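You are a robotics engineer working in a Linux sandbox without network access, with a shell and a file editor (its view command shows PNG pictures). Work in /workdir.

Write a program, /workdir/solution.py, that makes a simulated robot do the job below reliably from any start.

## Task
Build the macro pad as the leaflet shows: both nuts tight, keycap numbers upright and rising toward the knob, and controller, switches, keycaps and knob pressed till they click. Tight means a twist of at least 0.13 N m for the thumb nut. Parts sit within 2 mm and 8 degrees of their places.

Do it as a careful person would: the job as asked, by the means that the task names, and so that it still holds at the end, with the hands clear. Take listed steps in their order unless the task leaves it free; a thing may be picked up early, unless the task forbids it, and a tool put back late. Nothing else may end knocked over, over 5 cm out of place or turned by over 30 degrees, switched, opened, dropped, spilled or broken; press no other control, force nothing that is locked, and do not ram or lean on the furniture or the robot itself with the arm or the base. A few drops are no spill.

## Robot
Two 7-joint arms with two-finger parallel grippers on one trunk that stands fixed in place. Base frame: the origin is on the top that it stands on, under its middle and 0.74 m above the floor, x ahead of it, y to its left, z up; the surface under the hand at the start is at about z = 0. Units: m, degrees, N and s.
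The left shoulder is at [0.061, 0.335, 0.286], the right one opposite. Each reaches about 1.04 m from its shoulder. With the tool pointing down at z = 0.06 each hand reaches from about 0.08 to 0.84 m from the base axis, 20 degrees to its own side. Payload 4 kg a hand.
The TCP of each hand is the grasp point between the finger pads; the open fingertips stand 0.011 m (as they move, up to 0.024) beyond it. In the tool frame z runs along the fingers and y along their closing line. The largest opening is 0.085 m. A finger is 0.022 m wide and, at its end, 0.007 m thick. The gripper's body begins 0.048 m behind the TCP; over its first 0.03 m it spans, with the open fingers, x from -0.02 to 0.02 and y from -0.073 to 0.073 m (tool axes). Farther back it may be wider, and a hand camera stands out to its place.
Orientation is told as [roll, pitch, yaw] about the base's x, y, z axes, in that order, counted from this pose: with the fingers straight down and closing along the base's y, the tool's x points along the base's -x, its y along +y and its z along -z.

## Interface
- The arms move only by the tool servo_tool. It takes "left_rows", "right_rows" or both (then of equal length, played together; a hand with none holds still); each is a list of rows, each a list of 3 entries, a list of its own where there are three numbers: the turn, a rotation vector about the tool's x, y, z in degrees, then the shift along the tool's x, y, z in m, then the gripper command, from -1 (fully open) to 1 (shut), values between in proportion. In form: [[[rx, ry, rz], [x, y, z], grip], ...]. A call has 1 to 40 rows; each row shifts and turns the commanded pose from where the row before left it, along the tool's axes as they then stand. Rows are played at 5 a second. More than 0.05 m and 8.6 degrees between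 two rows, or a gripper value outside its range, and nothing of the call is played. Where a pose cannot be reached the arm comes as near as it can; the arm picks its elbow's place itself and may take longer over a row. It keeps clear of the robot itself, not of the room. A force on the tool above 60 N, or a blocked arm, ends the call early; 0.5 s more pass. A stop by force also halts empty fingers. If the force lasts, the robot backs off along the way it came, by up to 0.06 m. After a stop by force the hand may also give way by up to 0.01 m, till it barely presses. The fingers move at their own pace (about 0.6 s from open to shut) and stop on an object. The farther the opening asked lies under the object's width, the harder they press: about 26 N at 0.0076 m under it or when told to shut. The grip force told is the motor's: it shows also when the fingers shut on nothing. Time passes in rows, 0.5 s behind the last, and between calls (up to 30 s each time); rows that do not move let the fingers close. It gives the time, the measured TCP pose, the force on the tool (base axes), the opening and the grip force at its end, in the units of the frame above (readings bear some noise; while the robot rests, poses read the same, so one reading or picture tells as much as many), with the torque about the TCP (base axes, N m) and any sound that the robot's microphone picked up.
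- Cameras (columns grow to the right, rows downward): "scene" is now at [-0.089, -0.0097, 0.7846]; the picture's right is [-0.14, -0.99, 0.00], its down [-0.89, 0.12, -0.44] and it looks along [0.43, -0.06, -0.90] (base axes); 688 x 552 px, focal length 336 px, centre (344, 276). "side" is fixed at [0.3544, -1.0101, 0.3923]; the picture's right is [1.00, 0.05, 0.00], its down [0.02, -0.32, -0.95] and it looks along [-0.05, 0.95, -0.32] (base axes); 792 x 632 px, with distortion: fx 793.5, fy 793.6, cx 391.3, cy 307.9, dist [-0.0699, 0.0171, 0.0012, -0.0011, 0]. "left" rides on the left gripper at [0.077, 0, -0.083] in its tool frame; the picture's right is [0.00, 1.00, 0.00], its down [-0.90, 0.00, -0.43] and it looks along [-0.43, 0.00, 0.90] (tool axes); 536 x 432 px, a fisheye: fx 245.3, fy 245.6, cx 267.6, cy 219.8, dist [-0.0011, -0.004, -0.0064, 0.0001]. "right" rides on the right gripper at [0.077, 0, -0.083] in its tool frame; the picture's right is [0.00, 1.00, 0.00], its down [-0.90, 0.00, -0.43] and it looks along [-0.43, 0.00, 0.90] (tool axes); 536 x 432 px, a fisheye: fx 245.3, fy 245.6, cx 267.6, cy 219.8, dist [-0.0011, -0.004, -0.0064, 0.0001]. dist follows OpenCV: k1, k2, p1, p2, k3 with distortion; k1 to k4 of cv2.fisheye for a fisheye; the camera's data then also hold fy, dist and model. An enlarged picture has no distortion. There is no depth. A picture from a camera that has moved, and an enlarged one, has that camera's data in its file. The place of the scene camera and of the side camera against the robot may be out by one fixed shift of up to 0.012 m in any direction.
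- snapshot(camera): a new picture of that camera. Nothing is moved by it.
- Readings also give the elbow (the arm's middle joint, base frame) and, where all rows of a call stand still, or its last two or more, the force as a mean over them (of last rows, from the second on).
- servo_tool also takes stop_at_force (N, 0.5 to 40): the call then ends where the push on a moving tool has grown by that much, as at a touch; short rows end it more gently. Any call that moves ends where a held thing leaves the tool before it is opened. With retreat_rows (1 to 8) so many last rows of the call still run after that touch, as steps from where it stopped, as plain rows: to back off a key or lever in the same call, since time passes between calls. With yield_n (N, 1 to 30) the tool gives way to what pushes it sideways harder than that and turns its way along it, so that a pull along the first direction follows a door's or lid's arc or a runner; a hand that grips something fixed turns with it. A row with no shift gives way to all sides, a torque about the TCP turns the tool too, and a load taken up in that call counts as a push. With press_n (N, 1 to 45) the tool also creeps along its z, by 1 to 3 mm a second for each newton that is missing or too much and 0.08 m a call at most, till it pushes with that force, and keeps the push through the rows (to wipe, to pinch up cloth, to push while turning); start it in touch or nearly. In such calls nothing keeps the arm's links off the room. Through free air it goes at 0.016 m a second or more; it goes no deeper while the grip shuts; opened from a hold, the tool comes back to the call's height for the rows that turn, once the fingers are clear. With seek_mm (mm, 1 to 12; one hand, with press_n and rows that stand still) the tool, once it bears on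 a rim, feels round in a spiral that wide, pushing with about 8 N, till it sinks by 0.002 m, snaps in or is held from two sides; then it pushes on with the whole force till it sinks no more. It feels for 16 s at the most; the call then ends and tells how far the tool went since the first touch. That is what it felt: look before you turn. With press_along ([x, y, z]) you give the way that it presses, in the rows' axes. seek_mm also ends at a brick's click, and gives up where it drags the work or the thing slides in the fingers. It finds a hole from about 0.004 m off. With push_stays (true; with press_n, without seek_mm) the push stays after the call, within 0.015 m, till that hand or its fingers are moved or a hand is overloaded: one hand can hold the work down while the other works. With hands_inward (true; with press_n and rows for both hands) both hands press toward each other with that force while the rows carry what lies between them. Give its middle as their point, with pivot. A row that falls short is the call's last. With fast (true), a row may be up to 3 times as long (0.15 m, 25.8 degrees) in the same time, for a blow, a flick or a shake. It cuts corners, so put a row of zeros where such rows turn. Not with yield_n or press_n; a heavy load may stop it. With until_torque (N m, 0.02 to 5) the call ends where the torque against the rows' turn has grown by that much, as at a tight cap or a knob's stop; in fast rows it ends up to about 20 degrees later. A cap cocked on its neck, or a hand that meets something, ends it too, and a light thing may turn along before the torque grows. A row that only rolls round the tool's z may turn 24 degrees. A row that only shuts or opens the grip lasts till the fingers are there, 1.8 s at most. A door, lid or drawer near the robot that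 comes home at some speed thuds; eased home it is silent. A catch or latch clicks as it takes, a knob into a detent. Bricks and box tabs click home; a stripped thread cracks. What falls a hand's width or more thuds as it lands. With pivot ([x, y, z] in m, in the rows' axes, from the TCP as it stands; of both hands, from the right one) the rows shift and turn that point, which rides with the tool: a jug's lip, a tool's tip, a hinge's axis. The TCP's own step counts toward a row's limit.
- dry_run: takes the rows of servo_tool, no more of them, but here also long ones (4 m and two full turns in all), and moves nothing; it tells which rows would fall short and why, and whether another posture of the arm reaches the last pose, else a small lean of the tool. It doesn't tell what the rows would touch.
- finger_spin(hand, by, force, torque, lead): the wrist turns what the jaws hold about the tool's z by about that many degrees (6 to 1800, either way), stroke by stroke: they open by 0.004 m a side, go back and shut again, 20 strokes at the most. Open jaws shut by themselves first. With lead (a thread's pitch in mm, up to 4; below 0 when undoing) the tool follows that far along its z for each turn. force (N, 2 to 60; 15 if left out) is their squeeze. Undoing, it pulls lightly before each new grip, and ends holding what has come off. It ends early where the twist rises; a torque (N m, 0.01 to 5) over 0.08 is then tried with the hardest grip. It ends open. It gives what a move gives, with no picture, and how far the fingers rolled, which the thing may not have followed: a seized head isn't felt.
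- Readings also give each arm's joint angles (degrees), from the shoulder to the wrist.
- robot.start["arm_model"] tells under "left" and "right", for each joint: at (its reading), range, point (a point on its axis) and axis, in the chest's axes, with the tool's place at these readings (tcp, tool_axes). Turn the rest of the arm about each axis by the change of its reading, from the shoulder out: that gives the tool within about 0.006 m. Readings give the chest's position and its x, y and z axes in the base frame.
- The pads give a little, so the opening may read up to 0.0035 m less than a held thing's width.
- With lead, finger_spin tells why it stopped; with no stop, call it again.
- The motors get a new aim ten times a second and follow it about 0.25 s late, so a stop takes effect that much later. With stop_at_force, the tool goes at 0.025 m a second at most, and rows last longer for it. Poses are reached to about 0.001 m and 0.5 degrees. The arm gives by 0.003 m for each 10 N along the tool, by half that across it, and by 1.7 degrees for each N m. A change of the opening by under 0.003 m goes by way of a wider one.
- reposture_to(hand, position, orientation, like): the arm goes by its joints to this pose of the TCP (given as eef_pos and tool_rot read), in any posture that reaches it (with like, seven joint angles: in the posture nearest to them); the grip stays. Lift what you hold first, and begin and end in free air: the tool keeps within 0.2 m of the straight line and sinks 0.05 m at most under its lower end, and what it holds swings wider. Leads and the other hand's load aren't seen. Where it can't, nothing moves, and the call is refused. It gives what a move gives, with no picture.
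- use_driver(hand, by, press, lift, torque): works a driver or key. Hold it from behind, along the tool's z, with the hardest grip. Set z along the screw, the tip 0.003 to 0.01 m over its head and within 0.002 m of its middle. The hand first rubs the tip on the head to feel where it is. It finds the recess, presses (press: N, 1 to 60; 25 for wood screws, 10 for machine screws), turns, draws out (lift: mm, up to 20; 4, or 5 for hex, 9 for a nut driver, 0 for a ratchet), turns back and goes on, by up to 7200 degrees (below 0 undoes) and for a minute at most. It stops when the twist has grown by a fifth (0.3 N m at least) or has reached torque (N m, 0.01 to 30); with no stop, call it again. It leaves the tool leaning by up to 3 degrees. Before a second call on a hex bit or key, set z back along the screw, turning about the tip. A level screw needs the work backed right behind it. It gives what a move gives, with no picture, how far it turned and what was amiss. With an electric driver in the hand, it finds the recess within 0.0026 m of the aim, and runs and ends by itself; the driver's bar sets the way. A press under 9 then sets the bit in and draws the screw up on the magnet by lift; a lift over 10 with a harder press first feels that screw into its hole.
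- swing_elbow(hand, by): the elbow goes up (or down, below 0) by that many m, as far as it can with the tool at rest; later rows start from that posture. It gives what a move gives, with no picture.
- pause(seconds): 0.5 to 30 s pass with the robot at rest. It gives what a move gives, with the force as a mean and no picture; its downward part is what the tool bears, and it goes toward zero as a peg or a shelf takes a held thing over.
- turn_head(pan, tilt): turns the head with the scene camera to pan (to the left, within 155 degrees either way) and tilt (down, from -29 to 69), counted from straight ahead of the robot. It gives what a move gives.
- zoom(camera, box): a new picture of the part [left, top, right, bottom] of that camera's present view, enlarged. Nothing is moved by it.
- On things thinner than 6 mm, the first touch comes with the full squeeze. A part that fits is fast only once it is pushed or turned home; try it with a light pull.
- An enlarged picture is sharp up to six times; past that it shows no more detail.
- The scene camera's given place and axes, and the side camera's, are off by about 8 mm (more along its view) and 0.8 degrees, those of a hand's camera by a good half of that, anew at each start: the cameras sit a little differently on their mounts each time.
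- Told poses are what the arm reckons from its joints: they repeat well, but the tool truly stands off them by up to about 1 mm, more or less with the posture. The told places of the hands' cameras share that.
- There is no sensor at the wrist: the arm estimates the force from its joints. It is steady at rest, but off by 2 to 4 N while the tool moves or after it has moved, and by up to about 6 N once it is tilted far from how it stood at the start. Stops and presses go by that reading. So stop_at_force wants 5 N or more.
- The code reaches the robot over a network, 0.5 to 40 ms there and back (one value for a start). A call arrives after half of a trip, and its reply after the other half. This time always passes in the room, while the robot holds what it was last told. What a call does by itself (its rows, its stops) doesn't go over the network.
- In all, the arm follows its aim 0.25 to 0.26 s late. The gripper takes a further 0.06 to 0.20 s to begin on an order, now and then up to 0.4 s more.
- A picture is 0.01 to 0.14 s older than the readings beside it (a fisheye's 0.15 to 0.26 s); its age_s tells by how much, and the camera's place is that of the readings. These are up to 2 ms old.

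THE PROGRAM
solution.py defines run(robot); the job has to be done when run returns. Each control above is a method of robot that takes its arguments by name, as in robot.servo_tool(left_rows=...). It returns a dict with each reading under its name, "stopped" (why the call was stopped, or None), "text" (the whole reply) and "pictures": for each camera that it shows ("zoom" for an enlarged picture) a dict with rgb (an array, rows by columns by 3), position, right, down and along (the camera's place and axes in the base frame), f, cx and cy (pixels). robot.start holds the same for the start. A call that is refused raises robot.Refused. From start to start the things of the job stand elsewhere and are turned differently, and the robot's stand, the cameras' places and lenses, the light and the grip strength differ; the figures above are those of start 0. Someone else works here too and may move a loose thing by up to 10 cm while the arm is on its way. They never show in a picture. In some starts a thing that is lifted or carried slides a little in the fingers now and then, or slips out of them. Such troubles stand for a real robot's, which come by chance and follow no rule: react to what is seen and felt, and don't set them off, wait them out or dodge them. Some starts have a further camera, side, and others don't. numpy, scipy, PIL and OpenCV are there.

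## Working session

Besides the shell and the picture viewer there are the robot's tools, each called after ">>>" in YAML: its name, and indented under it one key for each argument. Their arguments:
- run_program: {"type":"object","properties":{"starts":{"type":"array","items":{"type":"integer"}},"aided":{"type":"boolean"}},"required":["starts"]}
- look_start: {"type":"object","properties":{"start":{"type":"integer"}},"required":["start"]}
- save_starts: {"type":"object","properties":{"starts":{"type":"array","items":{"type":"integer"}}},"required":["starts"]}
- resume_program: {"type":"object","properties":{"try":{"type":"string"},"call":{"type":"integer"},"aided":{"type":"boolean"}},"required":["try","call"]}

Start 0 reads:
t: 0.0
left_eef_pos: [0.537, 0.0792, 0.3164]
left_tool_rot: [-0.1, 0.1, -0.1]
left_wrist_force: [0.0, 0.0, 0.0]
left_moment: [0.0, 0.0, 0.0]
left_width: 0.0851
left_grasp_force: 0.0
left_joint angles: [14.0, 35.0, -28.0, 59.7, 15.5, 88.6, 142.2]
left_elbow: [0.2941, 0.278, 0.6321]
right_eef_pos: [0.4521, -0.3033, 0.2859]
right_tool_rot: [0.1, 0.0, -0.3]
right_wrist_force: [0.0, 0.0, 0.0]
right_moment: [0.0, 0.0, 0.0]
right_width: 0.0851
right_grasp_force: 0.0
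right_joint angles: [-46.3, 39.6, -88.3, 93.9, 39.6, 85.8, 134.9]
right_elbow: [0.2329, -0.529, 0.614]
chest position: [-0.0002, 0.0, 0.2858]
chest axes: [[1.0, -0.0002, 0.0], [0.0002, 1.0, 0.0], [0.0, 0.0, 1.0]]
head pan, tilt: [-7.8, 64.1]
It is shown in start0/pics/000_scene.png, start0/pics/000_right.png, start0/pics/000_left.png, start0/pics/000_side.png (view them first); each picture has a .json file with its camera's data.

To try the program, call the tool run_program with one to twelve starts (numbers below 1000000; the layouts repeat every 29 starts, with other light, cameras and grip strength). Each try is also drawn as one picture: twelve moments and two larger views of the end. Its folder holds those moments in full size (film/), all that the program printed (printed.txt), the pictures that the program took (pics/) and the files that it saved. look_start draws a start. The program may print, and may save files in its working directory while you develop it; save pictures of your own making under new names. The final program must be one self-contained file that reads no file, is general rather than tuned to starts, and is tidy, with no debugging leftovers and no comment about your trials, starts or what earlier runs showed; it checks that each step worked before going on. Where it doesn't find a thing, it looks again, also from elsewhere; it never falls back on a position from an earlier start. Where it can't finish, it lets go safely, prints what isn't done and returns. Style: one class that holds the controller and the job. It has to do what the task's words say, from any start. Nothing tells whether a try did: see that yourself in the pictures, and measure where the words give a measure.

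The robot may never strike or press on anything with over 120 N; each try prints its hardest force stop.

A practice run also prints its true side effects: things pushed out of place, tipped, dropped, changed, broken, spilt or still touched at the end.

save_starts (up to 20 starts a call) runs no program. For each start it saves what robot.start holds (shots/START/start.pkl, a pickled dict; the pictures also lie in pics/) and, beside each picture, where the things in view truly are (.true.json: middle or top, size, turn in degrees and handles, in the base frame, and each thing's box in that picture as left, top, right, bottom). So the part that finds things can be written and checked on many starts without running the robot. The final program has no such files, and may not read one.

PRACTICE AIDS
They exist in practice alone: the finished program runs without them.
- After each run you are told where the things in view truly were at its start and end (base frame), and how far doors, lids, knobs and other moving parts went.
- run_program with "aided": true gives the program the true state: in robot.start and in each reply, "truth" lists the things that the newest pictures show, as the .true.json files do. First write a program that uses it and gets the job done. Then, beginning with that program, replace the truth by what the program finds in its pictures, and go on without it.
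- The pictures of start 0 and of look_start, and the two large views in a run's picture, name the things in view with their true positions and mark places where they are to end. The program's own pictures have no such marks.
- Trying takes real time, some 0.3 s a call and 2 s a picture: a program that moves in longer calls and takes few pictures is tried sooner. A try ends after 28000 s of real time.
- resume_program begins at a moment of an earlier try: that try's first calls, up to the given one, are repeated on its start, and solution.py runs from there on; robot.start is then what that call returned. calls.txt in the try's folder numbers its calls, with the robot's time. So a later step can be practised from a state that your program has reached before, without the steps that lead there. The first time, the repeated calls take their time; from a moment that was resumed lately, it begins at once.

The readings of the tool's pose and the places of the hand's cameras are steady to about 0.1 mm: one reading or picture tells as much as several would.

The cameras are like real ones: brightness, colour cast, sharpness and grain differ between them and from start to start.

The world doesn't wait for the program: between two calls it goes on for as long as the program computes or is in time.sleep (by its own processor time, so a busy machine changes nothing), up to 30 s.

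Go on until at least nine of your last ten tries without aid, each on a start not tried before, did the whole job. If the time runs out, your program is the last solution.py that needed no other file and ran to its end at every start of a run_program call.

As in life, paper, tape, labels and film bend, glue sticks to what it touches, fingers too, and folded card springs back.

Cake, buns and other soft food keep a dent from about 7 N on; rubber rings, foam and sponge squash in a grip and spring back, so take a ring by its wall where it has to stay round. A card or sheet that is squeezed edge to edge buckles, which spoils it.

```bash
cd /workdir; ls -laR . | head -100; nproc; free -g; python3 -c "import cv2, numpy, scipy; print(cv2.__version__, numpy.__version__, scipy.__version__)"
```

```text
.:
total 16
drwxr-xr-x  4 agent agent 4096 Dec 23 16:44 .
drwxr-xr-x 22 root  root  4096 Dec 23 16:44 ..
drwxr-xr-x  2 agent agent 4096 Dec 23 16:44 pics
drwxr-xr-x  3 agent agent 4096 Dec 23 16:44 start0

./pics:
total 8
drwxr-xr-x 2 agent agent 4096 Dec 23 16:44 .
drwxr-xr-x 4 agent agent 4096 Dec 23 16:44 ..

./start0:
total 12
drwxr-xr-x 3 agent agent 4096 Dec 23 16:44 .
drwxr-xr-x 4 agent agent 4096 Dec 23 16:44 ..
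drwxr-xr-x 2 agent agent 4096 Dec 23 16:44 pics

./start0/pics:
total 1816
drwxr-xr-x 2 agent agent   4096 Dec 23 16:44 .
drwxr-xr-x 3 agent agent   4096 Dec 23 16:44 ..
-rw-r--r-- 1 agent agent    273 Jan  1  1970 000_left.json
-rw-r--r-- 1 agent agent 302582 Jan  1  1970 000_left.png
-rw-r--r-- 1 agent agent    271 Jan  1  1970 000_right.json
-rw-r--r-- 1 agent agent 325612 Jan  1  1970 000_right.png
-rw-r--r-- 1 agent agent    200 Jan  1  1970 000_scene.json
-rw-r--r-- 1 agent agent 506059 Jan  1  1970 000_scene.png
-rw-r--r-- 1 agent agent    277 Jan  1  1970 000_side.json
-rw-r--r-- 1 agent agent 695266 Jan  1  1970 000_side.png
2
               total        used        free      shared  buff/cache   available
Mem:               3           0           3           0           0           3
Swap:              0           0           0
4.12.0 2.3.5 1.16.1
```

View /workdir/start0/pics/000_scene.png

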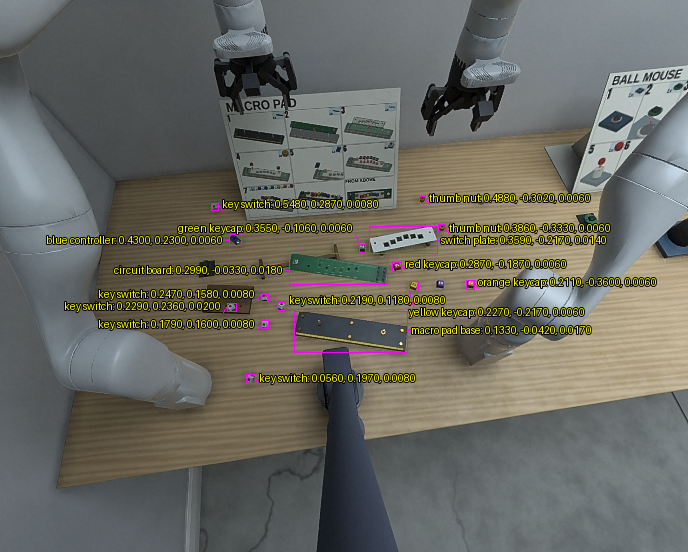

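View /workdir/start0/pics/000_right.png

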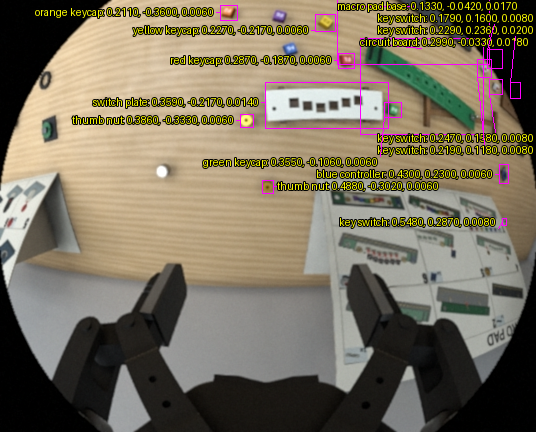

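View /workdir/start0/pics/000_left.png

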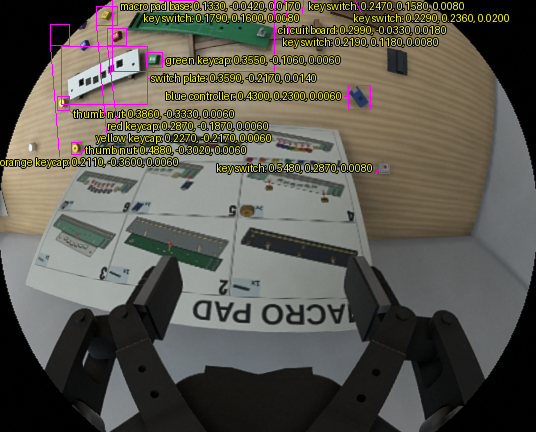

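View /workdir/start0/pics/000_side.png

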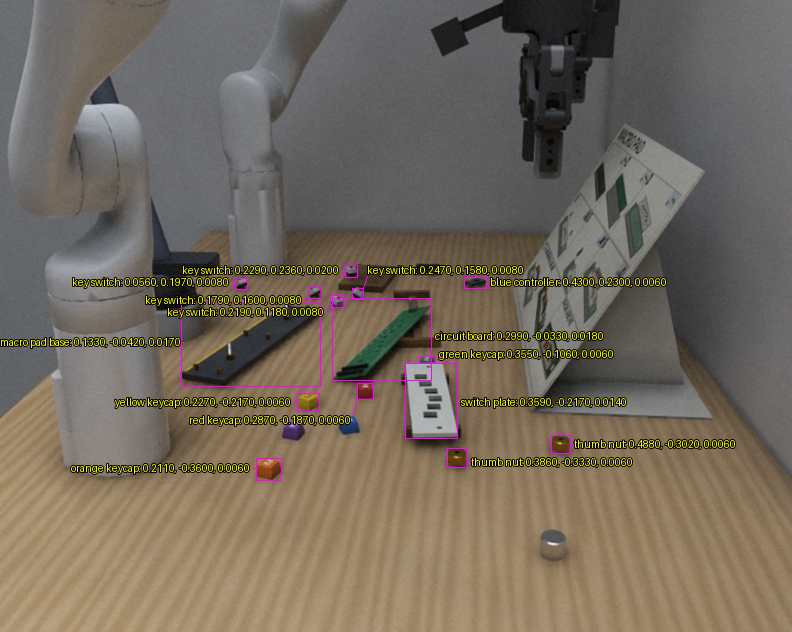

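>>> save_starts:
  starts: [0,1,2,3,4,5,6,7,8,9,10,11,12,13,14,15,16,17,18,19]

```text
shots/0: start.pkl, pics/000_scene.true.json, pics/000_right.true.json, pics/000_left.true.json, pics/000_side.true.json
shots/1: start.pkl, pics/000_scene.true.json, pics/000_right.true.json, pics/000_left.true.json, pics/000_side.true.json
shots/2: start.pkl, pics/000_scene.true.json, pics/000_right.true.json, pics/000_left.true.json, pics/000_side.true.json
shots/3: start.pkl, pics/000_scene.true.json, pics/000_right.true.json, pics/000_left.true.json, pics/000_side.true.json
shots/4: start.pkl, pics/000_scene.true.json, pics/000_right.true.json, pics/000_left.true.json, pics/000_side.true.json
shots/5: start.pkl, pics/000_scene.true.json, pics/000_right.true.json, pics/000_left.true.json, pics/000_side.true.json
shots/6: start.pkl, pics/000_scene.true.json, pics/000_right.true.json, pics/000_left.true.json, pics/000_side.true.json
shots/7: start.pkl, pics/000_scene.true.json, pics/000_right.true.json, pics/000_left.true.json, pics/000_side.true.json
shots/8: start.pkl, pics/000_scene.true.json, pics/000_right.true.json, pics/000_left.true.json, pics/000_side.true.json
shots/9: start.pkl, pics/000_scene.true.json, pics/000_right.true.json, pics/000_left.true.json, pics/000_side.true.json
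shots/10: start.pkl, pics/000_scene.true.json, pics/000_right.true.json, pics/000_left.true.json, pics/000_side.true.json
shots/11: start.pkl, pics/000_scene.true.json, pics/000_right.true.json, pics/000_left.true.json, pics/000_side.true.json
shots/12: start.pkl, pics/000_scene.true.json, pics/000_right.true.json, pics/000_left.true.json, pics/000_side.true.json
shots/13: start.pkl, pics/000_scene.true.json, pics/000_right.true.json, pics/000_left.true.json, pics/000_side.true.json
shots/14: start.pkl, pics/000_scene.true.json, pics/000_right.true.json, pics/000_left.true.json, pics/000_side.true.json
shots/15: start.pkl, pics/000_scene.true.json, pics/000_right.true.json, pics/000_left.true.json, pics/000_side.true.json
shots/16: start.pkl, pics/000_scene.true.json, pics/000_right.true.json, pics/000_left.true.json, pics/000_side.true.json
shots/17: start.pkl, pics/000_scene.true.json, pics/000_right.true.json, pics/000_left.true.json, pics/000_side.true.json
shots/18: start.pkl, pics/000_scene.true.json, pics/000_right.true.json, pics/000_left.true.json, pics/000_side.true.json
shots/19: start.pkl, pics/000_scene.true.json, pics/000_right.true.json, pics/000_left.true.json, pics/000_side.true.json
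```

```bash
cd /workdir; cat start0/pics/*.json; echo; ls shots shots/0 shots/0/pics; cat shots/0/pics/*scene*.true.json
```

```text
{"position": [0.4606, 0.0792, 0.399], "right": [0.0018, 1.0, -0.0019], "down": [0.9026, -0.0008, 0.4304], "along": [0.4304, -0.0025, -0.9026], "f": 245.3, "cx": 267.6, "cy": 219.8, "fy": 245.6, "dist": [-0.0011, -0.004, -0.0064, 0.0001], "model": "fisheye", "age_s": 0.241}{"position": [0.3746, -0.3028, 0.3695], "right": [0.0055, 1.0, 0.002], "down": [0.9023, -0.0058, 0.431], "along": [0.431, -0.0006, -0.9024], "f": 245.3, "cx": 267.6, "cy": 219.8, "fy": 245.6, "dist": [-0.0011, -0.004, -0.0064, 0.0001], "model": "fisheye", "age_s": 0.154}{"position": [-0.089, -0.0097, 0.7846], "right": [-0.1357, -0.9907, 0.0], "down": [-0.8909, 0.1221, -0.4375], "along": [0.4335, -0.0594, -0.8992], "f": 335.5, "cx": 344.0, "cy": 276.0, "age_s": 0.024}{"position": [0.3544, -1.0101, 0.3923], "right": [0.9989, 0.0479, 0.0], "down": [0.0154, -0.3223, -0.9465], "along": [-0.0453, 0.9454, -0.3226], "f": 793.5, "cx": 391.3, "cy": 307.9, "fy": 793.6, "dist": [-0.0699, 0.0171, 0.0012, -0.0011, 0], "model": "radial", "age_s": 0.038}
shots:
0
1
10
11
12
13
14
15
16
17
18
19
2
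3
4
5
6
7
8
9

shots/0:
pics
start.pkl

shots/0/pics:
000_left.json
000_left.png
000_left.true.json
000_right.json
000_right.png
000_right.true.json
000_scene.json
000_scene.png
000_scene.true.json
000_side.json
000_side.png
000_side.true.json
{"time_s": 0.0, "things": [{"name": "macro pad base", "centre": [0.133, -0.042, 0.017], "size": [0.262, 0.06, 0.034], "yaw": -107.0, "tilt": 0, "foot_top_z": [0.0, 0.034], "box": [294, 311, 407, 352]}, {"name": "circuit board", "centre": [0.299, -0.033, 0.018], "size": [0.252, 0.044, 0.022], "yaw": 73.0, "tilt": 17, "foot_top_z": [0.0, 0.036], "box": [289, 253, 387, 284]}, {"name": "switch plate", "centre": [0.359, -0.217, 0.014], "size": [0.174, 0.044, 0.005], "yaw": -86.0, "tilt": 0, "foot_top_z": [0.012, 0.017], "box": [369, 226, 437, 253]}, {"name": "thumb nut", "centre": [0.386, -0.333, 0.006], "size": [0.018, 0.018, 0.012], "yaw": 161.0, "tilt": 0, "foot_top_z": [0.0, 0.012], "box": [438, 224, 445, 231]}, {"name": "thumb nut", "centre": [0.488, -0.302, 0.006], "size": [0.018, 0.018, 0.012], "yaw": -116.0, "tilt": 0, "foot_top_z": [0.0, 0.012], "box": [419, 196, 425, 203]}, {"name": "blue controller", "centre": [0.43, 0.23, 0.006], "size": [0.018, 0.034, 0.011], "yaw": 130.0, "tilt": 0, "foot_top_z": [0.0, 0.011], "box": [229, 234, 241, 245]}, {"name": "key switch", "centre": [0.247, 0.158, 0.008], "size": [0.016, 0.016, 0.018], "yaw": 179.0, "tilt": 31, "foot_top_z": [-0.003, 0.02], "box": [261, 294, 268, 301]}, {"name": "key switch", "centre": [0.056, 0.197, 0.008], "size": [0.016, 0.016, 0.018], "yaw": -34.0, "tilt": 31, "foot_top_z": [-0.003, 0.02], "box": [246, 374, 255, 383]}, {"name": "key switch", "centre": [0.548, 0.287, 0.008], "size": [0.016, 0.016, 0.018], "yaw": 10.0, "tilt": 31, "foot_top_z": [-0.003, 0.02], "box":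 [211, 203, 218, 210]}, {"name": "key switch", "centre": [0.229, 0.236, 0.02], "size": [0.016, 0.016, 0.018], "yaw": 126.0, "tilt": 0, "foot_top_z": [0.011, 0.029], "box": [227, 303, 236, 311]}, {"name": "key switch", "centre": [0.179, 0.16, 0.008], "size": [0.016, 0.016, 0.018], "yaw": -19.0, "tilt": 31, "foot_top_z": [-0.003, 0.02], "box": [261, 320, 268, 328]}, {"name": "key switch", "centre": [0.219, 0.118, 0.008], "size": [0.016, 0.016, 0.018], "yaw": 138.0, "tilt": 31, "foot_top_z": [-0.003, 0.02], "box": [277, 302, 285, 310]}, {"name": "red keycap", "centre": [0.287, -0.187, 0.006], "size": [0.018, 0.018, 0.012], "yaw": -81.0, "tilt": 0, "foot_top_z": [0.0, 0.012], "box": [392, 262, 401, 271]}, {"name": "orange keycap", "centre": [0.211, -0.36, 0.006], "size": [0.018, 0.018, 0.012], "yaw": -110.0, "tilt": 0, "foot_top_z": [0.0, 0.012], "box": [466, 280, 474, 289]}, {"name": "yellow keycap", "centre": [0.227, -0.217, 0.006], "size": [0.018, 0.018, 0.012], "yaw": -123.0, "tilt": 0, "foot_top_z": [0.0, 0.012], "box": [409, 281, 418, 291]}, {"name": "green keycap", "centre": [0.355, -0.106, 0.006], "size": [0.018, 0.018, 0.012], "yaw": 79.0, "tilt": 0, "foot_top_z": [0.0, 0.012], "box": [359, 244, 365, 252]}]}
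```

```bash
cd /workdir; cat > solution.py <<'EOF'
import numpy as np, pickle
def run(robot):
    s = robot.start
    print(s.keys())
    print(s['text'])
    print(s.get('truth'))
    r = robot.zoom(camera='scene', box=[210,80,410,230])
    print(r['text'])
    r = robot.zoom(camera='scene', box=[220,100,320,170])
    r = robot.zoom(camera='scene', box=[305,95,405,165])
    r = robot.zoom(camera='scene', box=[220,150,320,225])
    r = robot.zoom(camera='scene', box=[305,145,405,220])
    r = robot.zoom(camera='scene', box=[190,220,350,350])
    r = robot.zoom(camera='scene', box=[330,210,490,340])
    r = robot.zoom(camera='scene', box=[280,290,420,370])
    print(r.keys(), r['pictures'].keys(), {k:v for k,v in r['pictures']['zoom'].items() if k!='rgb'})
    print(r.get('truth'))
EOF
python3 - <<'EOF'
import pickle
s=pickle.load(open('/workdir/shots/0/start.pkl','rb'))
for k,v in s.items():
    if k!='pictures': print(k,v)
for k,v in s['pictures'].items(): print(k,{a:b for a,b in v.items() if a!='rgb'})
EOF
```

```text
stopped None
text t: 0.0
left_eef_pos: [0.537, 0.0792, 0.3164]
left_tool_rot: [-0.1, 0.1, -0.1]
left_wrist_force: [0.0, 0.0, 0.0]
left_moment: [0.0, 0.0, 0.0]
left_width: 0.0851
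left_grasp_force: 0.0
left_joint angles: [14.0, 35.0, -28.0, 59.7, 15.5, 88.6, 142.2]
left_elbow: [0.2941, 0.278, 0.6321]
right_eef_pos: [0.4521, -0.3033, 0.2859]
right_tool_rot: [0.1, 0.0, -0.3]
right_wrist_force: [0.0, 0.0, 0.0]
right_moment: [0.0, 0.0, 0.0]
right_width: 0.0851
right_grasp_force: 0.0
right_joint angles: [-46.3, 39.6, -88.3, 93.9, 39.6, 85.8, 134.9]
right_elbow: [0.2329, -0.529, 0.614]
chest position: [-0.0002, 0.0, 0.2858]
chest axes: [[1.0, -0.0002, 0.0], [0.0002, 1.0, 0.0], [0.0, 0.0, 1.0]]
head pan, tilt: [-7.8, 64.1]
t 0.0
left_eef_pos [0.537, 0.0792, 0.3164]
left_tool_rot [-0.1, 0.1, -0.1]
left_wrist_force [0.0, 0.0, 0.0]
left_moment [0.0, 0.0, 0.0]
left_width 0.0851
left_grasp_force 0.0
left_joint angles [14.0, 35.0, -28.0, 59.7, 15.5, 88.6, 142.2]
left_elbow [0.2941, 0.278, 0.6321]
right_eef_pos [0.4521, -0.3033, 0.2859]
right_tool_rot [0.1, 0.0, -0.3]
right_wrist_force [0.0, 0.0, 0.0]
right_moment [0.0, 0.0, 0.0]
right_width 0.0851
right_grasp_force 0.0
right_joint angles [-46.3, 39.6, -88.3, 93.9, 39.6, 85.8, 134.9]
right_elbow [0.2329, -0.529, 0.614]
chest position [-0.0002, 0.0, 0.2858]
chest axes [[1.0, -0.0002, 0.0], [0.0002, 1.0, 0.0], [0.0, 0.0, 1.0]]
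head pan, tilt [-7.8, 64.1]
arm_model {'left': {'at': [13.96, 35.04, -28.04, 59.71, 15.52, 88.59, 142.17], 'range': [[-175.0, 175.0], [-126.0, 126.0], [-175.0, 175.0], [2.0, 145.0], [-175.0, 175.0], [-117.0, 117.0], [-175.0, 175.0]], 'point': [[0.06, 0.33, -0.1283], [0.0613, 0.3352, 0.0], [0.18, 0.3123, 0.1723], [0.2935, 0.2782, 0.3463], [0.4541, 0.1453, 0.3429], [0.5376, 0.0801, 0.3402], [0.5372, 0.0796, 0.1728]], 'axis': [[0.0, 0.0, -1.0], [0.2413, 0.9704, 0.0], [0.5571, -0.1385, 0.8188], [0.5865, 0.7637, -0.2699], [0.7886, -0.6144, -0.0246], [0.6145, 0.7889, -0.0025], [-0.0015, -0.002, -1.0]], 'slides': [False, False, False, False, False, False, False], 'tcp': [0.537, 0.0793, 0.0307], 'tool_axes': [[-1.0, 0.0016, 0.0015], [0.0016, 1.0, -0.002], [-0.0015, -0.002, -1.0]]}, 'right': {'at': [-46.35, 39.63, -88.29, 93.9, 39.64, 85.85, 134.89], 'range': [[-175.0, 175.0], [-126.0, 126.0], [-175.0, 175.0], [2.0, 145.0], [-175.0, 175.0], [-117.0, 117.0], [-175.0, 175.0]], 'point': [[0.06, -0.33, -0.1283], [0.0561, -0.3337, 0.0], [0.1441, -0.4352, 0.1621], [0.2335, -0.5286, 0.3282], [0.3777, -0.3784, 0.3173], [0.4525, -0.3037, 0.3098], [0.4523, -0.3033, 0.1423]], 'axis': [[0.0, 0.0, 1.0], [0.7235, 0.6903, 0.0], [-0.4403, 0.4615, -0.7702], [-0.5098, 0.5776, 0.6375], [-0.7074, -0.7032, 0.0714], [-0.7049, 0.7093, 0.0015], [0.0004, -0.0018, 1.0]], 'slides': [False, False, False, False, False, False, False], 'tcp': [0.4523, -0.3031, 0.0003], 'tool_axes': [[-1.0, 0.0051, 0.0004], [0.0051, 1.0, 0.0018], [-0.0004, 0.0018, -1.0]]}}
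scene {'position': array([-0.089 , -0.0097,  0.7846]), 'right': array([-0.1357, -0.9907,  0.    ]), 'down': array([-0.8909,  0.1221, -0.4375]), 'along': array([ 0.4335, -0.0594, -0.8992]), 'f': 335.5, 'cx': 344.0, 'cy': 276.0, 'age_s': 0.024}
right {'position': array([ 0.3746, -0.3028,  0.3695]), 'right': array([0.0055, 1.    , 0.002 ]), 'down': array([ 0.9023, -0.0058,  0.431 ]), 'along': array([ 4.310e-01, -6.000e-04, -9.024e-01]), 'f': 245.3, 'cx': 267.6, 'cy': 219.8, 'fy': 245.6, 'dist': array([-0.0011, -0.004 , -0.0064,  0.0001]), 'model': 'fisheye', 'age_s': 0.154}
left {'position': array([0.4606, 0.0792, 0.399 ]), 'right': array([ 0.0018,  1.    , -0.0019]), 'down': array([ 9.026e-01, -8.000e-04,  4.304e-01]), 'along': array([ 0.4304, -0.0025, -0.9026]), 'f': 245.3, 'cx': 267.6, 'cy': 219.8, 'fy': 245.6, 'dist': array([-0.0011, -0.004 , -0.0064,  0.0001]), 'model': 'fisheye', 'age_s': 0.241}
side {'position': array([ 0.3544, -1.0101,  0.3923]), 'right': array([0.9989, 0.0479, 0.    ]), 'down': array([ 0.0154, -0.3223, -0.9465]), 'along': array([-0.0453,  0.9454, -0.3226]), 'f': 793.5, 'cx': 391.3, 'cy': 307.9, 'fy': 793.6, 'dist': array([-0.0699,  0.0171,  0.0012, -0.0011,  0.    ]), 'model': 'radial', 'age_s': 0.038}
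```

>>> run_program:
  starts: [0]
  aided: true

```text
start 0: the program ran to its end; ended at 0 s after 8 calls; force stops 0; side effects: none; picture: runs/002_start0/film.png
truly, at the start (base frame, m): macro pad base middle [0.133, -0.042, 0.017], turned -107.0 degrees; circuit board middle [0.299, -0.033, 0.018], turned 73.0 degrees; switch plate middle [0.359, -0.217, 0.014], turned -86.0 degrees; thumb nut middle [0.386, -0.333, 0.006], turned 161.0 degrees; thumb nut middle [0.488, -0.302, 0.006], turned -116.0 degrees; blue controller middle [0.43, 0.23, 0.006], turned 130.0 degrees; key switch middle [0.247, 0.158, 0.008], turned 179.0 degrees; key switch middle [0.056, 0.197, 0.008], turned -34.0 degrees; key switch middle [0.548, 0.287, 0.008], turned 10.0 degrees; key switch middle [0.229, 0.236, 0.02], turned 126.0 degrees; key switch middle [0.179, 0.16, 0.008], turned -19.0 degrees; key switch middle [0.219, 0.118, 0.008], turned 138.0 degrees; red keycap middle [0.287, -0.187, 0.006], turned -81.0 degrees; orange keycap middle [0.211, -0.36, 0.006], turned -110.0 degrees; yellow keycap middle [0.227, -0.217, 0.006], turned -123.0 degrees; green keycap middle [0.355, -0.106, 0.006], turned 79.0 degrees
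truly, at the end (base frame, m): macro pad base middle [0.133, -0.042, 0.017], turned -107.0 degrees; circuit board middle [0.299, -0.033, 0.018], turned 73.0 degrees; switch plate middle [0.359, -0.217, 0.014], turned -86.0 degrees; thumb nut middle [0.386, -0.333, 0.006], turned 161.0 degrees; thumb nut middle [0.488, -0.302, 0.006], turned -116.0 degrees; blue controller middle [0.43, 0.23, 0.006], turned 130.0 degrees; key switch middle [0.247, 0.158, 0.008], turned 179.0 degrees; key switch middle [0.056, 0.197, 0.008], turned -34.0 degrees; key switch middle [0.548, 0.287, 0.008], turned 10.0 degrees; key switch middle [0.229, 0.236, 0.02], turned 126.0 degrees; key switch middle [0.179, 0.16, 0.008], turned -19.0 degrees; key switch middle [0.219, 0.118, 0.008], turned 138.0 degrees; red keycap middle [0.287, -0.187, 0.006], turned -81.0 degrees; orange keycap middle [0.211, -0.36, 0.006], turned -110.0 degrees; yellow keycap middle [0.227, -0.217, 0.006], turned -123.0 degrees; green keycap middle [0.355, -0.106, 0.006], turned 79.0 degrees
  0.7846]), 'right': array([-0.1355, -0.9908,  0.    ]), 'down': array([-0.8909,  0.1219, -0.4375]), 'along': array([ 0.4335, -0.0593, -0.8992]), 'f': 1648.8, 'cx': 314.5, 'cy': 10.6, 'age_s': 0.05}
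[{'name': 'macro pad base', 'centre': [0.133, -0.042, 0.017], 'size': [0.262, 0.06, 0.034], 'yaw': -107.0, 'tilt': 0, 'foot_top_z': [0.0, 0.034]}, {'name': 'circuit board', 'centre': [0.299, -0.033, 0.018], 'size': [0.252, 0.044, 0.022], 'yaw': 73.0, 'tilt': 17, 'foot_top_z': [0.0, 0.036]}, {'name': 'switch plate', 'centre': [0.359, -0.217, 0.014], 'size': [0.174, 0.044, 0.005], 'yaw': -86.0, 'tilt': 0, 'foot_top_z': [0.012, 0.017]}, {'name': 'thumb nut', 'centre': [0.386, -0.333, 0.006], 'size': [0.018, 0.018, 0.012], 'yaw': 161.0, 'tilt': 0, 'foot_top_z': [0.0, 0.012]}, {'name': 'thumb nut', 'centre': [0.488, -0.302, 0.006], 'size': [0.018, 0.018, 0.012], 'yaw': -116.0, 'tilt': 0, 'foot_top_z': [0.0, 0.012]}, {'name': 'blue controller', 'centre': [0.43, 0.23, 0.006], 'size': [0.018, 0.034, 0.011], 'yaw': 130.0, 'tilt': 0, 'foot_top_z': [0.0, 0.011]}, {'name': 'key switch', 'centre': [0.247, 0.158, 0.008], 'size': [0.016, 0.016, 0.018], 'yaw': 179.0, 'tilt': 31, 'foot_top_z': [-0.003, 0.02]}, {'name': 'key switch', 'centre': [0.056, 0.197, 0.008], 'size': [0.016, 0.016, 0.018], 'yaw': -34.0, 'tilt': 31, 'foot_top_z': [-0.003, 0.02]}, {'name': 'key switch', 'centre': [0.548, 0.287, 0.008], 'size': [0.016, 0.016, 0.018], 'yaw': 10.0, 'tilt': 31, 'foot_top_z': [-0.003, 0.02]}, {'name': 'key switch', 'centre': [0.229, 0.236, 0.02], 'size': [0.016, 0.016, 0.018], 'yaw': 126.0, 'tilt': 0, 'foot_top_z': [0.011, 0.029]}, {'name': 'key switch', 'centre': [0.179, 0.16, 0.008], 'size': [0.016, 0.016, 0.018], 'yaw': -19.0, 'tilt': 31, 'foot_top_z': [-0.003, 0.02]}, {'name': 'key switch', 'centre': [0.219, 0.118, 0.008], 'size': [0.016, 0.016, 0.018], 'yaw': 138.0, 'tilt': 31, 'foot_top_z': [-0.003, 0.02]}, {'name': 'red keycap', 'centre': [0.287, -0.187, 0.006], 'size': [0.018, 0.018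, 0.012], 'yaw': -81.0, 'tilt': 0, 'foot_top_z': [0.0, 0.012]}, {'name': 'orange keycap', 'centre': [0.211, -0.36, 0.006], 'size': [0.018, 0.018, 0.012], 'yaw': -110.0, 'tilt': 0, 'foot_top_z': [0.0, 0.012]}, {'name': 'yellow keycap', 'centre': [0.227, -0.217, 0.006], 'size': [0.018, 0.018, 0.012], 'yaw': -123.0, 'tilt': 0, 'foot_top_z': [0.0, 0.012]}, {'name': 'green keycap', 'centre': [0.355, -0.106, 0.006], 'size': [0.018, 0.018, 0.012], 'yaw': 79.0, 'tilt': 0, 'foot_top_z': [0.0, 0.012]}]
```

```bash
cd /workdir; ls -R runs | head -50; cat runs/002_start0/calls.txt; head -c 3000 runs/002_start0/printed.txt; cat runs/002_start0/pics/001*.json
```

```text
runs:
002_start0

runs/002_start0:
calls.txt
film
film.png
pics
printed.txt
solution.py

runs/002_start0/film:
00_0s.png
01_0s.png
02_0s.png
03_0s.png
04_0s.png
05_0s.png
06_0s.png
07_0s.png
08_0s.png
09_0s.png
10_0s.png
11_0s.png

runs/002_start0/pics:
000_left.json
000_left.png
000_right.json
000_right.png
000_scene.json
000_scene.png
000_side.json
000_side.png
001_zoom.json
001_zoom.png
002_zoom.json
002_zoom.png
003_zoom.json
003_zoom.png
004_zoom.json
004_zoom.png
005_zoom.json
005_zoom.png
006_zoom.json
006_zoom.png
007_zoom.json
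007_zoom.png
008_zoom.json
008_zoom.png
1 0.1 s zoom
2 0.1 s zoom
3 0.1 s zoom
4 0.1 s zoom
5 0.2 s zoom
6 0.2 s zoom
7 0.2 s zoom
8 0.3 s zoom
dict_keys(['stopped', 'text', 't', 'left_eef_pos', 'left_tool_rot', 'left_wrist_force', 'left_moment', 'left_width', 'left_grasp_force', 'left_joint angles', 'left_elbow', 'right_eef_pos', 'right_tool_rot', 'right_wrist_force', 'right_moment', 'right_width', 'right_grasp_force', 'right_joint angles', 'right_elbow', 'chest position', 'chest axes', 'head pan, tilt', 'truth', 'pictures', 'arm_model'])
t: 0.0
left_eef_pos: [0.537, 0.0792, 0.3164]
left_tool_rot: [-0.1, 0.1, -0.1]
left_wrist_force: [0.0, 0.0, 0.0]
left_moment: [0.0, 0.0, 0.0]
left_width: 0.0851
left_grasp_force: 0.0
left_joint angles: [14.0, 35.0, -28.0, 59.7, 15.5, 88.6, 142.2]
left_elbow: [0.2941, 0.278, 0.6321]
right_eef_pos: [0.4521, -0.3033, 0.2859]
right_tool_rot: [0.1, 0.0, -0.3]
right_wrist_force: [0.0, 0.0, 0.0]
right_moment: [0.0, 0.0, 0.0]
right_width: 0.0851
right_grasp_force: 0.0
right_joint angles: [-46.3, 39.6, -88.3, 93.9, 39.6, 85.8, 134.9]
right_elbow: [0.2329, -0.529, 0.614]
chest position: [-0.0002, 0.0, 0.2858]
chest axes: [[1.0, -0.0002, 0.0], [0.0002, 1.0, 0.0], [0.0, 0.0, 1.0]]
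head pan, tilt: [-7.8, 64.1]
[{'name': 'macro pad base', 'centre': [0.133, -0.042, 0.017], 'size': [0.262, 0.06, 0.034], 'yaw': -107.0, 'tilt': 0, 'foot_top_z': [0.0, 0.034]}, {'name': 'circuit board', 'centre': [0.299, -0.033, 0.018], 'size': [0.252, 0.044, 0.022], 'yaw': 73.0, 'tilt': 17, 'foot_top_z': [0.0, 0.036]}, {'name': 'switch plate', 'centre': [0.359, -0.217, 0.014], 'size': [0.174, 0.044, 0.005], 'yaw': -86.0, 'tilt': 0, 'foot_top_z': [0.012, 0.017]}, {'name': 'thumb nut', 'centre': [0.386, -0.333, 0.006], 'size': [0.018, 0.018, 0.012], 'yaw': 161.0, 'tilt': 0, 'foot_top_z': [0.0, 0.012]}, {'name': 'thumb nut', 'centre': [0.488, -0.302, 0.006], 'size': [0.018, 0.018, 0.012], 'yaw': -116.0, 'tilt': 0, 'foot_top_z': [0.0, 0.012]}, {'name': 'blue controller', 'centre': [0.43, 0.23, 0.006], 'size': [0.018, 0.034, 0.011], 'yaw': 130.0, 'tilt': 0, 'foot_top_z': [0.0, 0.011]}, {'name': 'key switch', 'centre': [0.247, 0.158, 0.008], 'size': [0.016, 0.016, 0.018], 'yaw': 179.0, 'tilt': 31, 'foot_top_z': [-0.003, 0.02]}, {'name': 'key switch', 'centre': [0.056, 0.197, 0.008], 'size': [0.016, 0.016, 0.018], 'yaw': -34.0, 'tilt': 31, 'foot_top_z': [-0.003, 0.02]}, {'name': 'key switch', 'centre': [0.548, 0.287, 0.008], 'size': [0.016, 0.016, 0.018], 'yaw': 10.0, 'tilt': 31, 'foot_top_z': [-0.003, 0.02]}, {'name': 'key switch', 'centre': [0.229, 0.236, 0.02], 'size': [0.016, 0.016, 0.018], 'yaw': 126.0, 'tilt': 0, 'foot_top_z': [0.011, 0.029]}, {'name': 'key switch', 'centre': [0.179, 0.16, 0.008], 'size': [0.016, 0.016, 0.018], 'yaw': -19.0, 'tilt': 31, 'foot_top_z': [-0.003, 0.02]}, {'name': 'key switch', 'centre': [0.219, 0.118, 0.008], 'size': [0.016, 0.016, 0.018], 'yaw': 138.0, 'tilt': 31, 'foot_top_z': [-0.003, 0.02]}, {'name': 'red keycap', 'centre': [0.287, -0.187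, 0.006], 'size': [0.018, 0.018, 0.012], 'yaw': -81.0, 'tilt': 0, 'foot_top_z': [0.0, 0.012]}, {'name': 'orange keycap',{"position": [-0.089, -0.0097, 0.7846], "right": [-0.1356, -0.9908, 0.0], "down": [-0.8909, 0.1219, -0.4375], "along": [0.4335, -0.0593, -0.8992], "f": 1154.2, "cx": 461.0, "cy": 692.2, "age_s": 0.041}
```

View /workdir/runs/002_start0/pics/001_zoom.png

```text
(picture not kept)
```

View /workdir/runs/002_start0/pics/002_zoom.png

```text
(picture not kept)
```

View /workdir/runs/002_start0/pics/003_zoom.png

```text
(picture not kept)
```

View /workdir/runs/002_start0/pics/004_zoom.png

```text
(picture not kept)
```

View /workdir/runs/002_start0/pics/005_zoom.png

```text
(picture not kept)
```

View /workdir/runs/002_start0/pics/006_zoom.png

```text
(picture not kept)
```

View /workdir/runs/002_start0/pics/007_zoom.png

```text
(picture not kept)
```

View /workdir/runs/002_start0/pics/008_zoom.png

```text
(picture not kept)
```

View /workdir/runs/002_start0/film.png

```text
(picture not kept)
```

```bash
cd /workdir; cat > dump.py <<'EOF'
import json,sys,glob
for s in sys.argv[1:]:
    seen={}
    for f in sorted(glob.glob(f'shots/{s}/pics/*.true.json')):
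        for t in json.load(open(f))['things']:
            seen[(t['name'],tuple(t['centre']))]=t
    print('== start',s, [f.split('_')[-1].split('.')[0] for f in sorted(glob.glob(f'shots/{s}/pics/*.true.json'))])
    for t in seen.values():
        print('  ',t['name'],t['centre'],t['size'],'yaw',t['yaw'],'tilt',t['tilt'],t['foot_top_z'], {k:v for k,v in t.items() if k not in('name','centre','size','yaw','tilt','foot_top_z','box')} or '')
EOF
python3 dump.py 0 1 2 3 4 5
python3 - <<'EOF'
import cv2,numpy as np
for k in range(0,20,4):
    ims=[cv2.imread(f'/workdir/shots/{s}/pics/000_scene.png') for s in range(k,k+4)]
    print([i.shape for i in ims])
    ims=[cv2.resize(i,(688,552)) for i in ims]
    cv2.imwrite(f'/workdir/pics/m{k}.png',np.vstack([np.hstack(ims[:2]),np.hstack(ims[2:])]))
EOF
```

```text
== start 0 ['left', 'right', 'scene', 'side']
   macro pad base [0.133, -0.042, 0.017] [0.262, 0.06, 0.034] yaw -107.0 tilt 0 [0.0, 0.034] 
   circuit board [0.299, -0.033, 0.018] [0.252, 0.044, 0.022] yaw 73.0 tilt 17 [0.0, 0.036] 
   switch plate [0.359, -0.217, 0.014] [0.174, 0.044, 0.005] yaw -86.0 tilt 0 [0.012, 0.017] 
   thumb nut [0.386, -0.333, 0.006] [0.018, 0.018, 0.012] yaw 161.0 tilt 0 [0.0, 0.012] 
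   thumb nut [0.488, -0.302, 0.006] [0.018, 0.018, 0.012] yaw -116.0 tilt 0 [0.0, 0.012] 
   blue controller [0.43, 0.23, 0.006] [0.018, 0.034, 0.011] yaw 130.0 tilt 0 [0.0, 0.011] 
   key switch [0.247, 0.158, 0.008] [0.016, 0.016, 0.018] yaw 179.0 tilt 31 [-0.003, 0.02] 
   key switch [0.056, 0.197, 0.008] [0.016, 0.016, 0.018] yaw -34.0 tilt 31 [-0.003, 0.02] 
   key switch [0.548, 0.287, 0.008] [0.016, 0.016, 0.018] yaw 10.0 tilt 31 [-0.003, 0.02] 
   key switch [0.229, 0.236, 0.02] [0.016, 0.016, 0.018] yaw 126.0 tilt 0 [0.011, 0.029] 
   key switch [0.179, 0.16, 0.008] [0.016, 0.016, 0.018] yaw -19.0 tilt 31 [-0.003, 0.02] 
   key switch [0.219, 0.118, 0.008] [0.016, 0.016, 0.018] yaw 138.0 tilt 31 [-0.003, 0.02] 
   red keycap [0.287, -0.187, 0.006] [0.018, 0.018, 0.012] yaw -81.0 tilt 0 [0.0, 0.012] 
   orange keycap [0.211, -0.36, 0.006] [0.018, 0.018, 0.012] yaw -110.0 tilt 0 [0.0, 0.012] 
   yellow keycap [0.227, -0.217, 0.006] [0.018, 0.018, 0.012] yaw -123.0 tilt 0 [0.0, 0.012] 
   green keycap [0.355, -0.106, 0.006] [0.018, 0.018, 0.012] yaw 79.0 tilt 0 [0.0, 0.012] 
== start 1 ['left', 'right', 'scene', 'side']
   macro pad base [0.292, -0.004, 0.017] [0.262, 0.06, 0.034] yaw -84.0 tilt 0 [0.0, 0.034] 
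   circuit board [0.199, 0.134, 0.011] [0.252, 0.044, 0.022] yaw 88.0 tilt 0 [0.0, 0.022] 
   switch plate [0.403, -0.092, 0.014] [0.174, 0.044, 0.005] yaw -103.0 tilt 0 [0.012, 0.017] 
   thumb nut [0.282, -0.173, 0.006] [0.018, 0.018, 0.012] yaw -90.0 tilt 0 [0.0, 0.012] 
   thumb nut [0.403, -0.266, 0.006] [0.018, 0.018, 0.012] yaw 112.0 tilt 0 [0.0, 0.012] 
   blue controller [0.266, 0.374, 0.006] [0.018, 0.034, 0.011] yaw 22.0 tilt 0 [0.0, 0.011] 
   key switch [0.435, 0.047, 0.008] [0.016, 0.016, 0.018] yaw 34.0 tilt 31 [-0.003, 0.02] 
   key switch [0.197, -0.128, 0.008] [0.016, 0.016, 0.018] yaw -54.0 tilt 31 [-0.003, 0.02] 
   key switch [0.347, 0.228, 0.02] [0.016, 0.016, 0.018] yaw -16.0 tilt 0 [0.011, 0.029] 
   key switch [0.355, 0.411, 0.008] [0.016, 0.016, 0.018] yaw -17.0 tilt 31 [-0.003, 0.02] 
   key switch [0.165, -0.053, 0.008] [0.016, 0.016, 0.018] yaw 132.0 tilt 31 [-0.003, 0.02] 
   key switch [0.462, 0.307, 0.008] [0.016, 0.016, 0.018] yaw -46.0 tilt 31 [-0.003, 0.02] 
   red keycap [0.218, -0.22, 0.006] [0.018, 0.018, 0.012] yaw -86.0 tilt 0 [0.0, 0.012] 
   orange keycap [0.275, -0.291, 0.006] [0.018, 0.018, 0.012] yaw -87.0 tilt 0 [0.0, 0.012] 
   yellow keycap [0.425, -0.227, 0.006] [0.018, 0.018, 0.012] yaw -85.0 tilt 0 [0.0, 0.012] 
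   green keycap [0.258, -0.343, 0.006] [0.018, 0.018, 0.012] yaw 92.0 tilt 0 [0.0, 0.012] 
== start 2 ['left', 'right', 'scene', 'side']
   macro pad base [0.269, -0.031, 0.017] [0.262, 0.06, 0.034] yaw -89.0 tilt 0 [0.0, 0.034] 
   circuit board [0.39, 0.079, 0.023] [0.252, 0.044, 0.022] yaw -90.0 tilt 0 [0.012, 0.034] 
   switch plate [0.353, -0.165, 0.014] [0.174, 0.044, 0.005] yaw -90.0 tilt 0 [0.012, 0.017] 
   thumb nut [0.38, -0.402, 0.006] [0.018, 0.018, 0.012] yaw 149.0 tilt 0 [0.0, 0.012] 
   thumb nut [0.094, -0.075, 0.006] [0.018, 0.018, 0.012] yaw -163.0 tilt 0 [0.0, 0.012] 
   blue controller [0.203, 0.372, 0.006] [0.018, 0.034, 0.011] yaw -133.0 tilt 0 [0.0, 0.011] 
   key switch [0.131, -0.124, 0.008] [0.016, 0.016, 0.018] yaw -101.0 tilt 31 [-0.003, 0.02] 
   key switch [0.2, 0.103, 0.008] [0.016, 0.016, 0.018] yaw 51.0 tilt 31 [-0.003, 0.02] 
   key switch [0.352, 0.229, 0.008] [0.016, 0.016, 0.018] yaw 49.0 tilt 31 [-0.003, 0.02] 
   key switch [0.162, 0.139, 0.008] [0.016, 0.016, 0.018] yaw 2.0 tilt 31 [-0.003, 0.02] 
   key switch [0.169, -0.035, 0.008] [0.016, 0.016, 0.018] yaw 113.0 tilt 31 [-0.003, 0.02] 
   key switch [0.199, 0.051, 0.008] [0.016, 0.016, 0.018] yaw 45.0 tilt 31 [-0.003, 0.02] 
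   red keycap [0.326, -0.303, 0.006] [0.018, 0.018, 0.012] yaw -67.0 tilt 0 [0.0, 0.012] 
   orange keycap [0.385, -0.305, 0.006] [0.018, 0.018, 0.012] yaw 6.0 tilt 0 [0.0, 0.012] 
   yellow keycap [0.193, -0.358, 0.006] [0.018, 0.018, 0.012] yaw -113.0 tilt 0 [0.0, 0.012] 
   green keycap [0.463, -0.342, 0.006] [0.018, 0.018, 0.012] yaw -71.0 tilt 0 [0.0, 0.012] 
== start 3 ['left', 'right', 'scene', 'side']
   macro pad base [0.247, -0.039, 0.017] [0.262, 0.06, 0.034] yaw -87.0 tilt 0 [0.0, 0.034] 
   circuit board [0.358, 0.11, 0.023] [0.252, 0.044, 0.022] yaw -75.0 tilt 0 [0.012, 0.034] 
   switch plate [0.375, -0.168, 0.014] [0.174, 0.044, 0.005] yaw -94.0 tilt 0 [0.012, 0.017] 
   thumb nut [0.206, -0.484, 0.006] [0.018, 0.018, 0.012] yaw 141.0 tilt 0 [0.0, 0.012] 
   thumb nut [0.163, -0.345, 0.006] [0.018, 0.018, 0.012] yaw -38.0 tilt 0 [0.0, 0.012] 
   blue controller [0.082, 0.076, 0.006] [0.018, 0.034, 0.011] yaw -63.0 tilt 0 [0.0, 0.011] 
   key switch [0.178, -0.06, 0.008] [0.016, 0.016, 0.018] yaw 117.0 tilt 31 [-0.003, 0.02] 
   key switch [0.123, 0.258, 0.008] [0.016, 0.016, 0.018] yaw -22.0 tilt 31 [-0.003, 0.02] 
   key switch [0.216, 0.303, 0.008] [0.016, 0.016, 0.018] yaw 102.0 tilt 31 [-0.003, 0.02] 
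   key switch [0.437, 0.255, 0.008] [0.016, 0.016, 0.018] yaw 80.0 tilt 31 [-0.003, 0.02] 
   key switch [0.498, 0.288, 0.008] [0.016, 0.016, 0.018] yaw -175.0 tilt 31 [-0.003, 0.02] 
   key switch [0.069, 0.157, 0.008] [0.016, 0.016, 0.018] yaw -90.0 tilt 31 [-0.003, 0.02] 
   red keycap [0.342, -0.291, 0.006] [0.018, 0.018, 0.012] yaw -92.0 tilt 0 [0.0, 0.012] 
   orange keycap [0.153, -0.301, 0.006] [0.018, 0.018, 0.012] yaw 31.0 tilt 0 [0.0, 0.012] 
   yellow keycap [0.232, -0.37, 0.006] [0.018, 0.018, 0.012] yaw -112.0 tilt 0 [0.0, 0.012] 
   green keycap [0.315, -0.085, 0.006] [0.018, 0.018, 0.012] yaw 169.0 tilt 0 [0.0, 0.012] 
== start 4 ['left', 'right', 'scene', 'side']
   macro pad base [0.311, 0.078, 0.017] [0.262, 0.06, 0.034] yaw -84.0 tilt 0 [0.0, 0.034] 
   circuit board [0.423, 0.23, 0.023] [0.252, 0.044, 0.022] yaw -95.0 tilt 0 [0.012, 0.034] 
   switch plate [0.403, -0.015, 0.014] [0.174, 0.044, 0.005] yaw -90.0 tilt 0 [0.012, 0.017] 
   thumb nut [0.431, -0.327, 0.006] [0.018, 0.018, 0.012] yaw -47.0 tilt 0 [0.0, 0.012] 
   thumb nut [0.357, -0.214, 0.006] [0.018, 0.018, 0.012] yaw -105.0 tilt 0 [0.0, 0.012] 
   blue controller [0.13, 0.469, 0.006] [0.018, 0.034, 0.011] yaw -57.0 tilt 0 [0.0, 0.011] 
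   key switch [0.293, 0.514, 0.008] [0.016, 0.016, 0.018] yaw 117.0 tilt 31 [-0.003, 0.02] 
   key switch [0.325, 0.476, 0.008] [0.016, 0.016, 0.018] yaw 28.0 tilt 31 [-0.003, 0.02] 
   key switch [0.325, 0.246, 0.008] [0.016, 0.016, 0.018] yaw 78.0 tilt 31 [-0.003, 0.02] 
   key switch [0.182, 0.062, 0.008] [0.016, 0.016, 0.018] yaw -13.0 tilt 31 [-0.003, 0.02] 
   key switch [0.157, 0.235, 0.008] [0.016, 0.016, 0.018] yaw -52.0 tilt 31 [-0.003, 0.02] 
   key switch [0.223, 0.35, 0.008] [0.016, 0.016, 0.018] yaw -40.0 tilt 31 [-0.003, 0.02] 
   red keycap [0.196, -0.064, 0.006] [0.018, 0.018, 0.012] yaw -104.0 tilt 0 [0.0, 0.012] 
   orange keycap [0.411, -0.168, 0.006] [0.018, 0.018, 0.012] yaw 138.0 tilt 0 [0.0, 0.012] 
   yellow keycap [0.222, -0.156, 0.006] [0.018, 0.018, 0.012] yaw -68.0 tilt 0 [0.0, 0.012] 
   green keycap [0.24, 0.191, 0.006] [0.018, 0.018, 0.012] yaw -109.0 tilt 0 [0.0, 0.012] 
== start 5 ['left', 'right', 'scene', 'side']
   macro pad base [0.296, -0.065, 0.017] [0.262, 0.06, 0.034] yaw -92.0 tilt 0 [0.0, 0.034] 
   circuit board [0.462, 0.265, 0.013] [0.252, 0.044, 0.022] yaw 0.0 tilt 6 [0.0, 0.026] 
   switch plate [0.404, -0.137, 0.014] [0.174, 0.044, 0.005] yaw -77.0 tilt 0 [0.012, 0.017] 
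   thumb nut [0.193, -0.375, 0.006] [0.018, 0.018, 0.012] yaw 20.0 tilt 0 [0.0, 0.012] 
   thumb nut [0.204, -0.271, 0.006] [0.018, 0.018, 0.012] yaw 117.0 tilt 0 [0.0, 0.012] 
   blue controller [0.523, 0.35, 0.006] [0.018, 0.034, 0.011] yaw 48.0 tilt 0 [0.0, 0.011] 
   key switch [0.123, 0.069, 0.008] [0.016, 0.016, 0.018] yaw -47.0 tilt 31 [-0.003, 0.02] 
   key switch [0.089, 0.115, 0.008] [0.016, 0.016, 0.018] yaw -133.0 tilt 31 [-0.003, 0.02] 
   key switch [0.226, 0.014, 0.008] [0.016, 0.016, 0.018] yaw 162.0 tilt 31 [-0.003, 0.02] 
   key switch [0.406, -0.023, 0.008] [0.016, 0.016, 0.018] yaw 170.0 tilt 31 [-0.003, 0.02] 
   key switch [0.473, 0.31, 0.008] [0.016, 0.016, 0.018] yaw 47.0 tilt 31 [-0.003, 0.02] 
   key switch [0.133, -0.057, 0.008] [0.016, 0.016, 0.018] yaw 50.0 tilt 31 [-0.003, 0.02] 
   red keycap [0.445, -0.277, 0.006] [0.018, 0.018, 0.012] yaw -72.0 tilt 0 [0.0, 0.012] 
   orange keycap [0.363, -0.264, 0.006] [0.018, 0.018, 0.012] yaw 162.0 tilt 0 [0.0, 0.012] 
   yellow keycap [0.45, -0.356, 0.006] [0.018, 0.018, 0.012] yaw -121.0 tilt 0 [0.0, 0.012] 
   green keycap [0.395, -0.414, 0.006] [0.018, 0.018, 0.012] yaw -179.0 tilt 0 [0.0, 0.012] 
[(552, 688, 3), (552, 688, 3), (552, 688, 3), (552, 688, 3)]
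[(552, 688, 3), (552, 688, 3), (552, 688, 3), (552, 688, 3)]
[(552, 688, 3), (552, 688, 3), (552, 688, 3), (552, 688, 3)]
[(552, 688, 3), (552, 688, 3), (552, 688, 3), (552, 688, 3)]
[(552, 688, 3), (552, 688, 3), (552, 688, 3), (552, 688, 3)]
```

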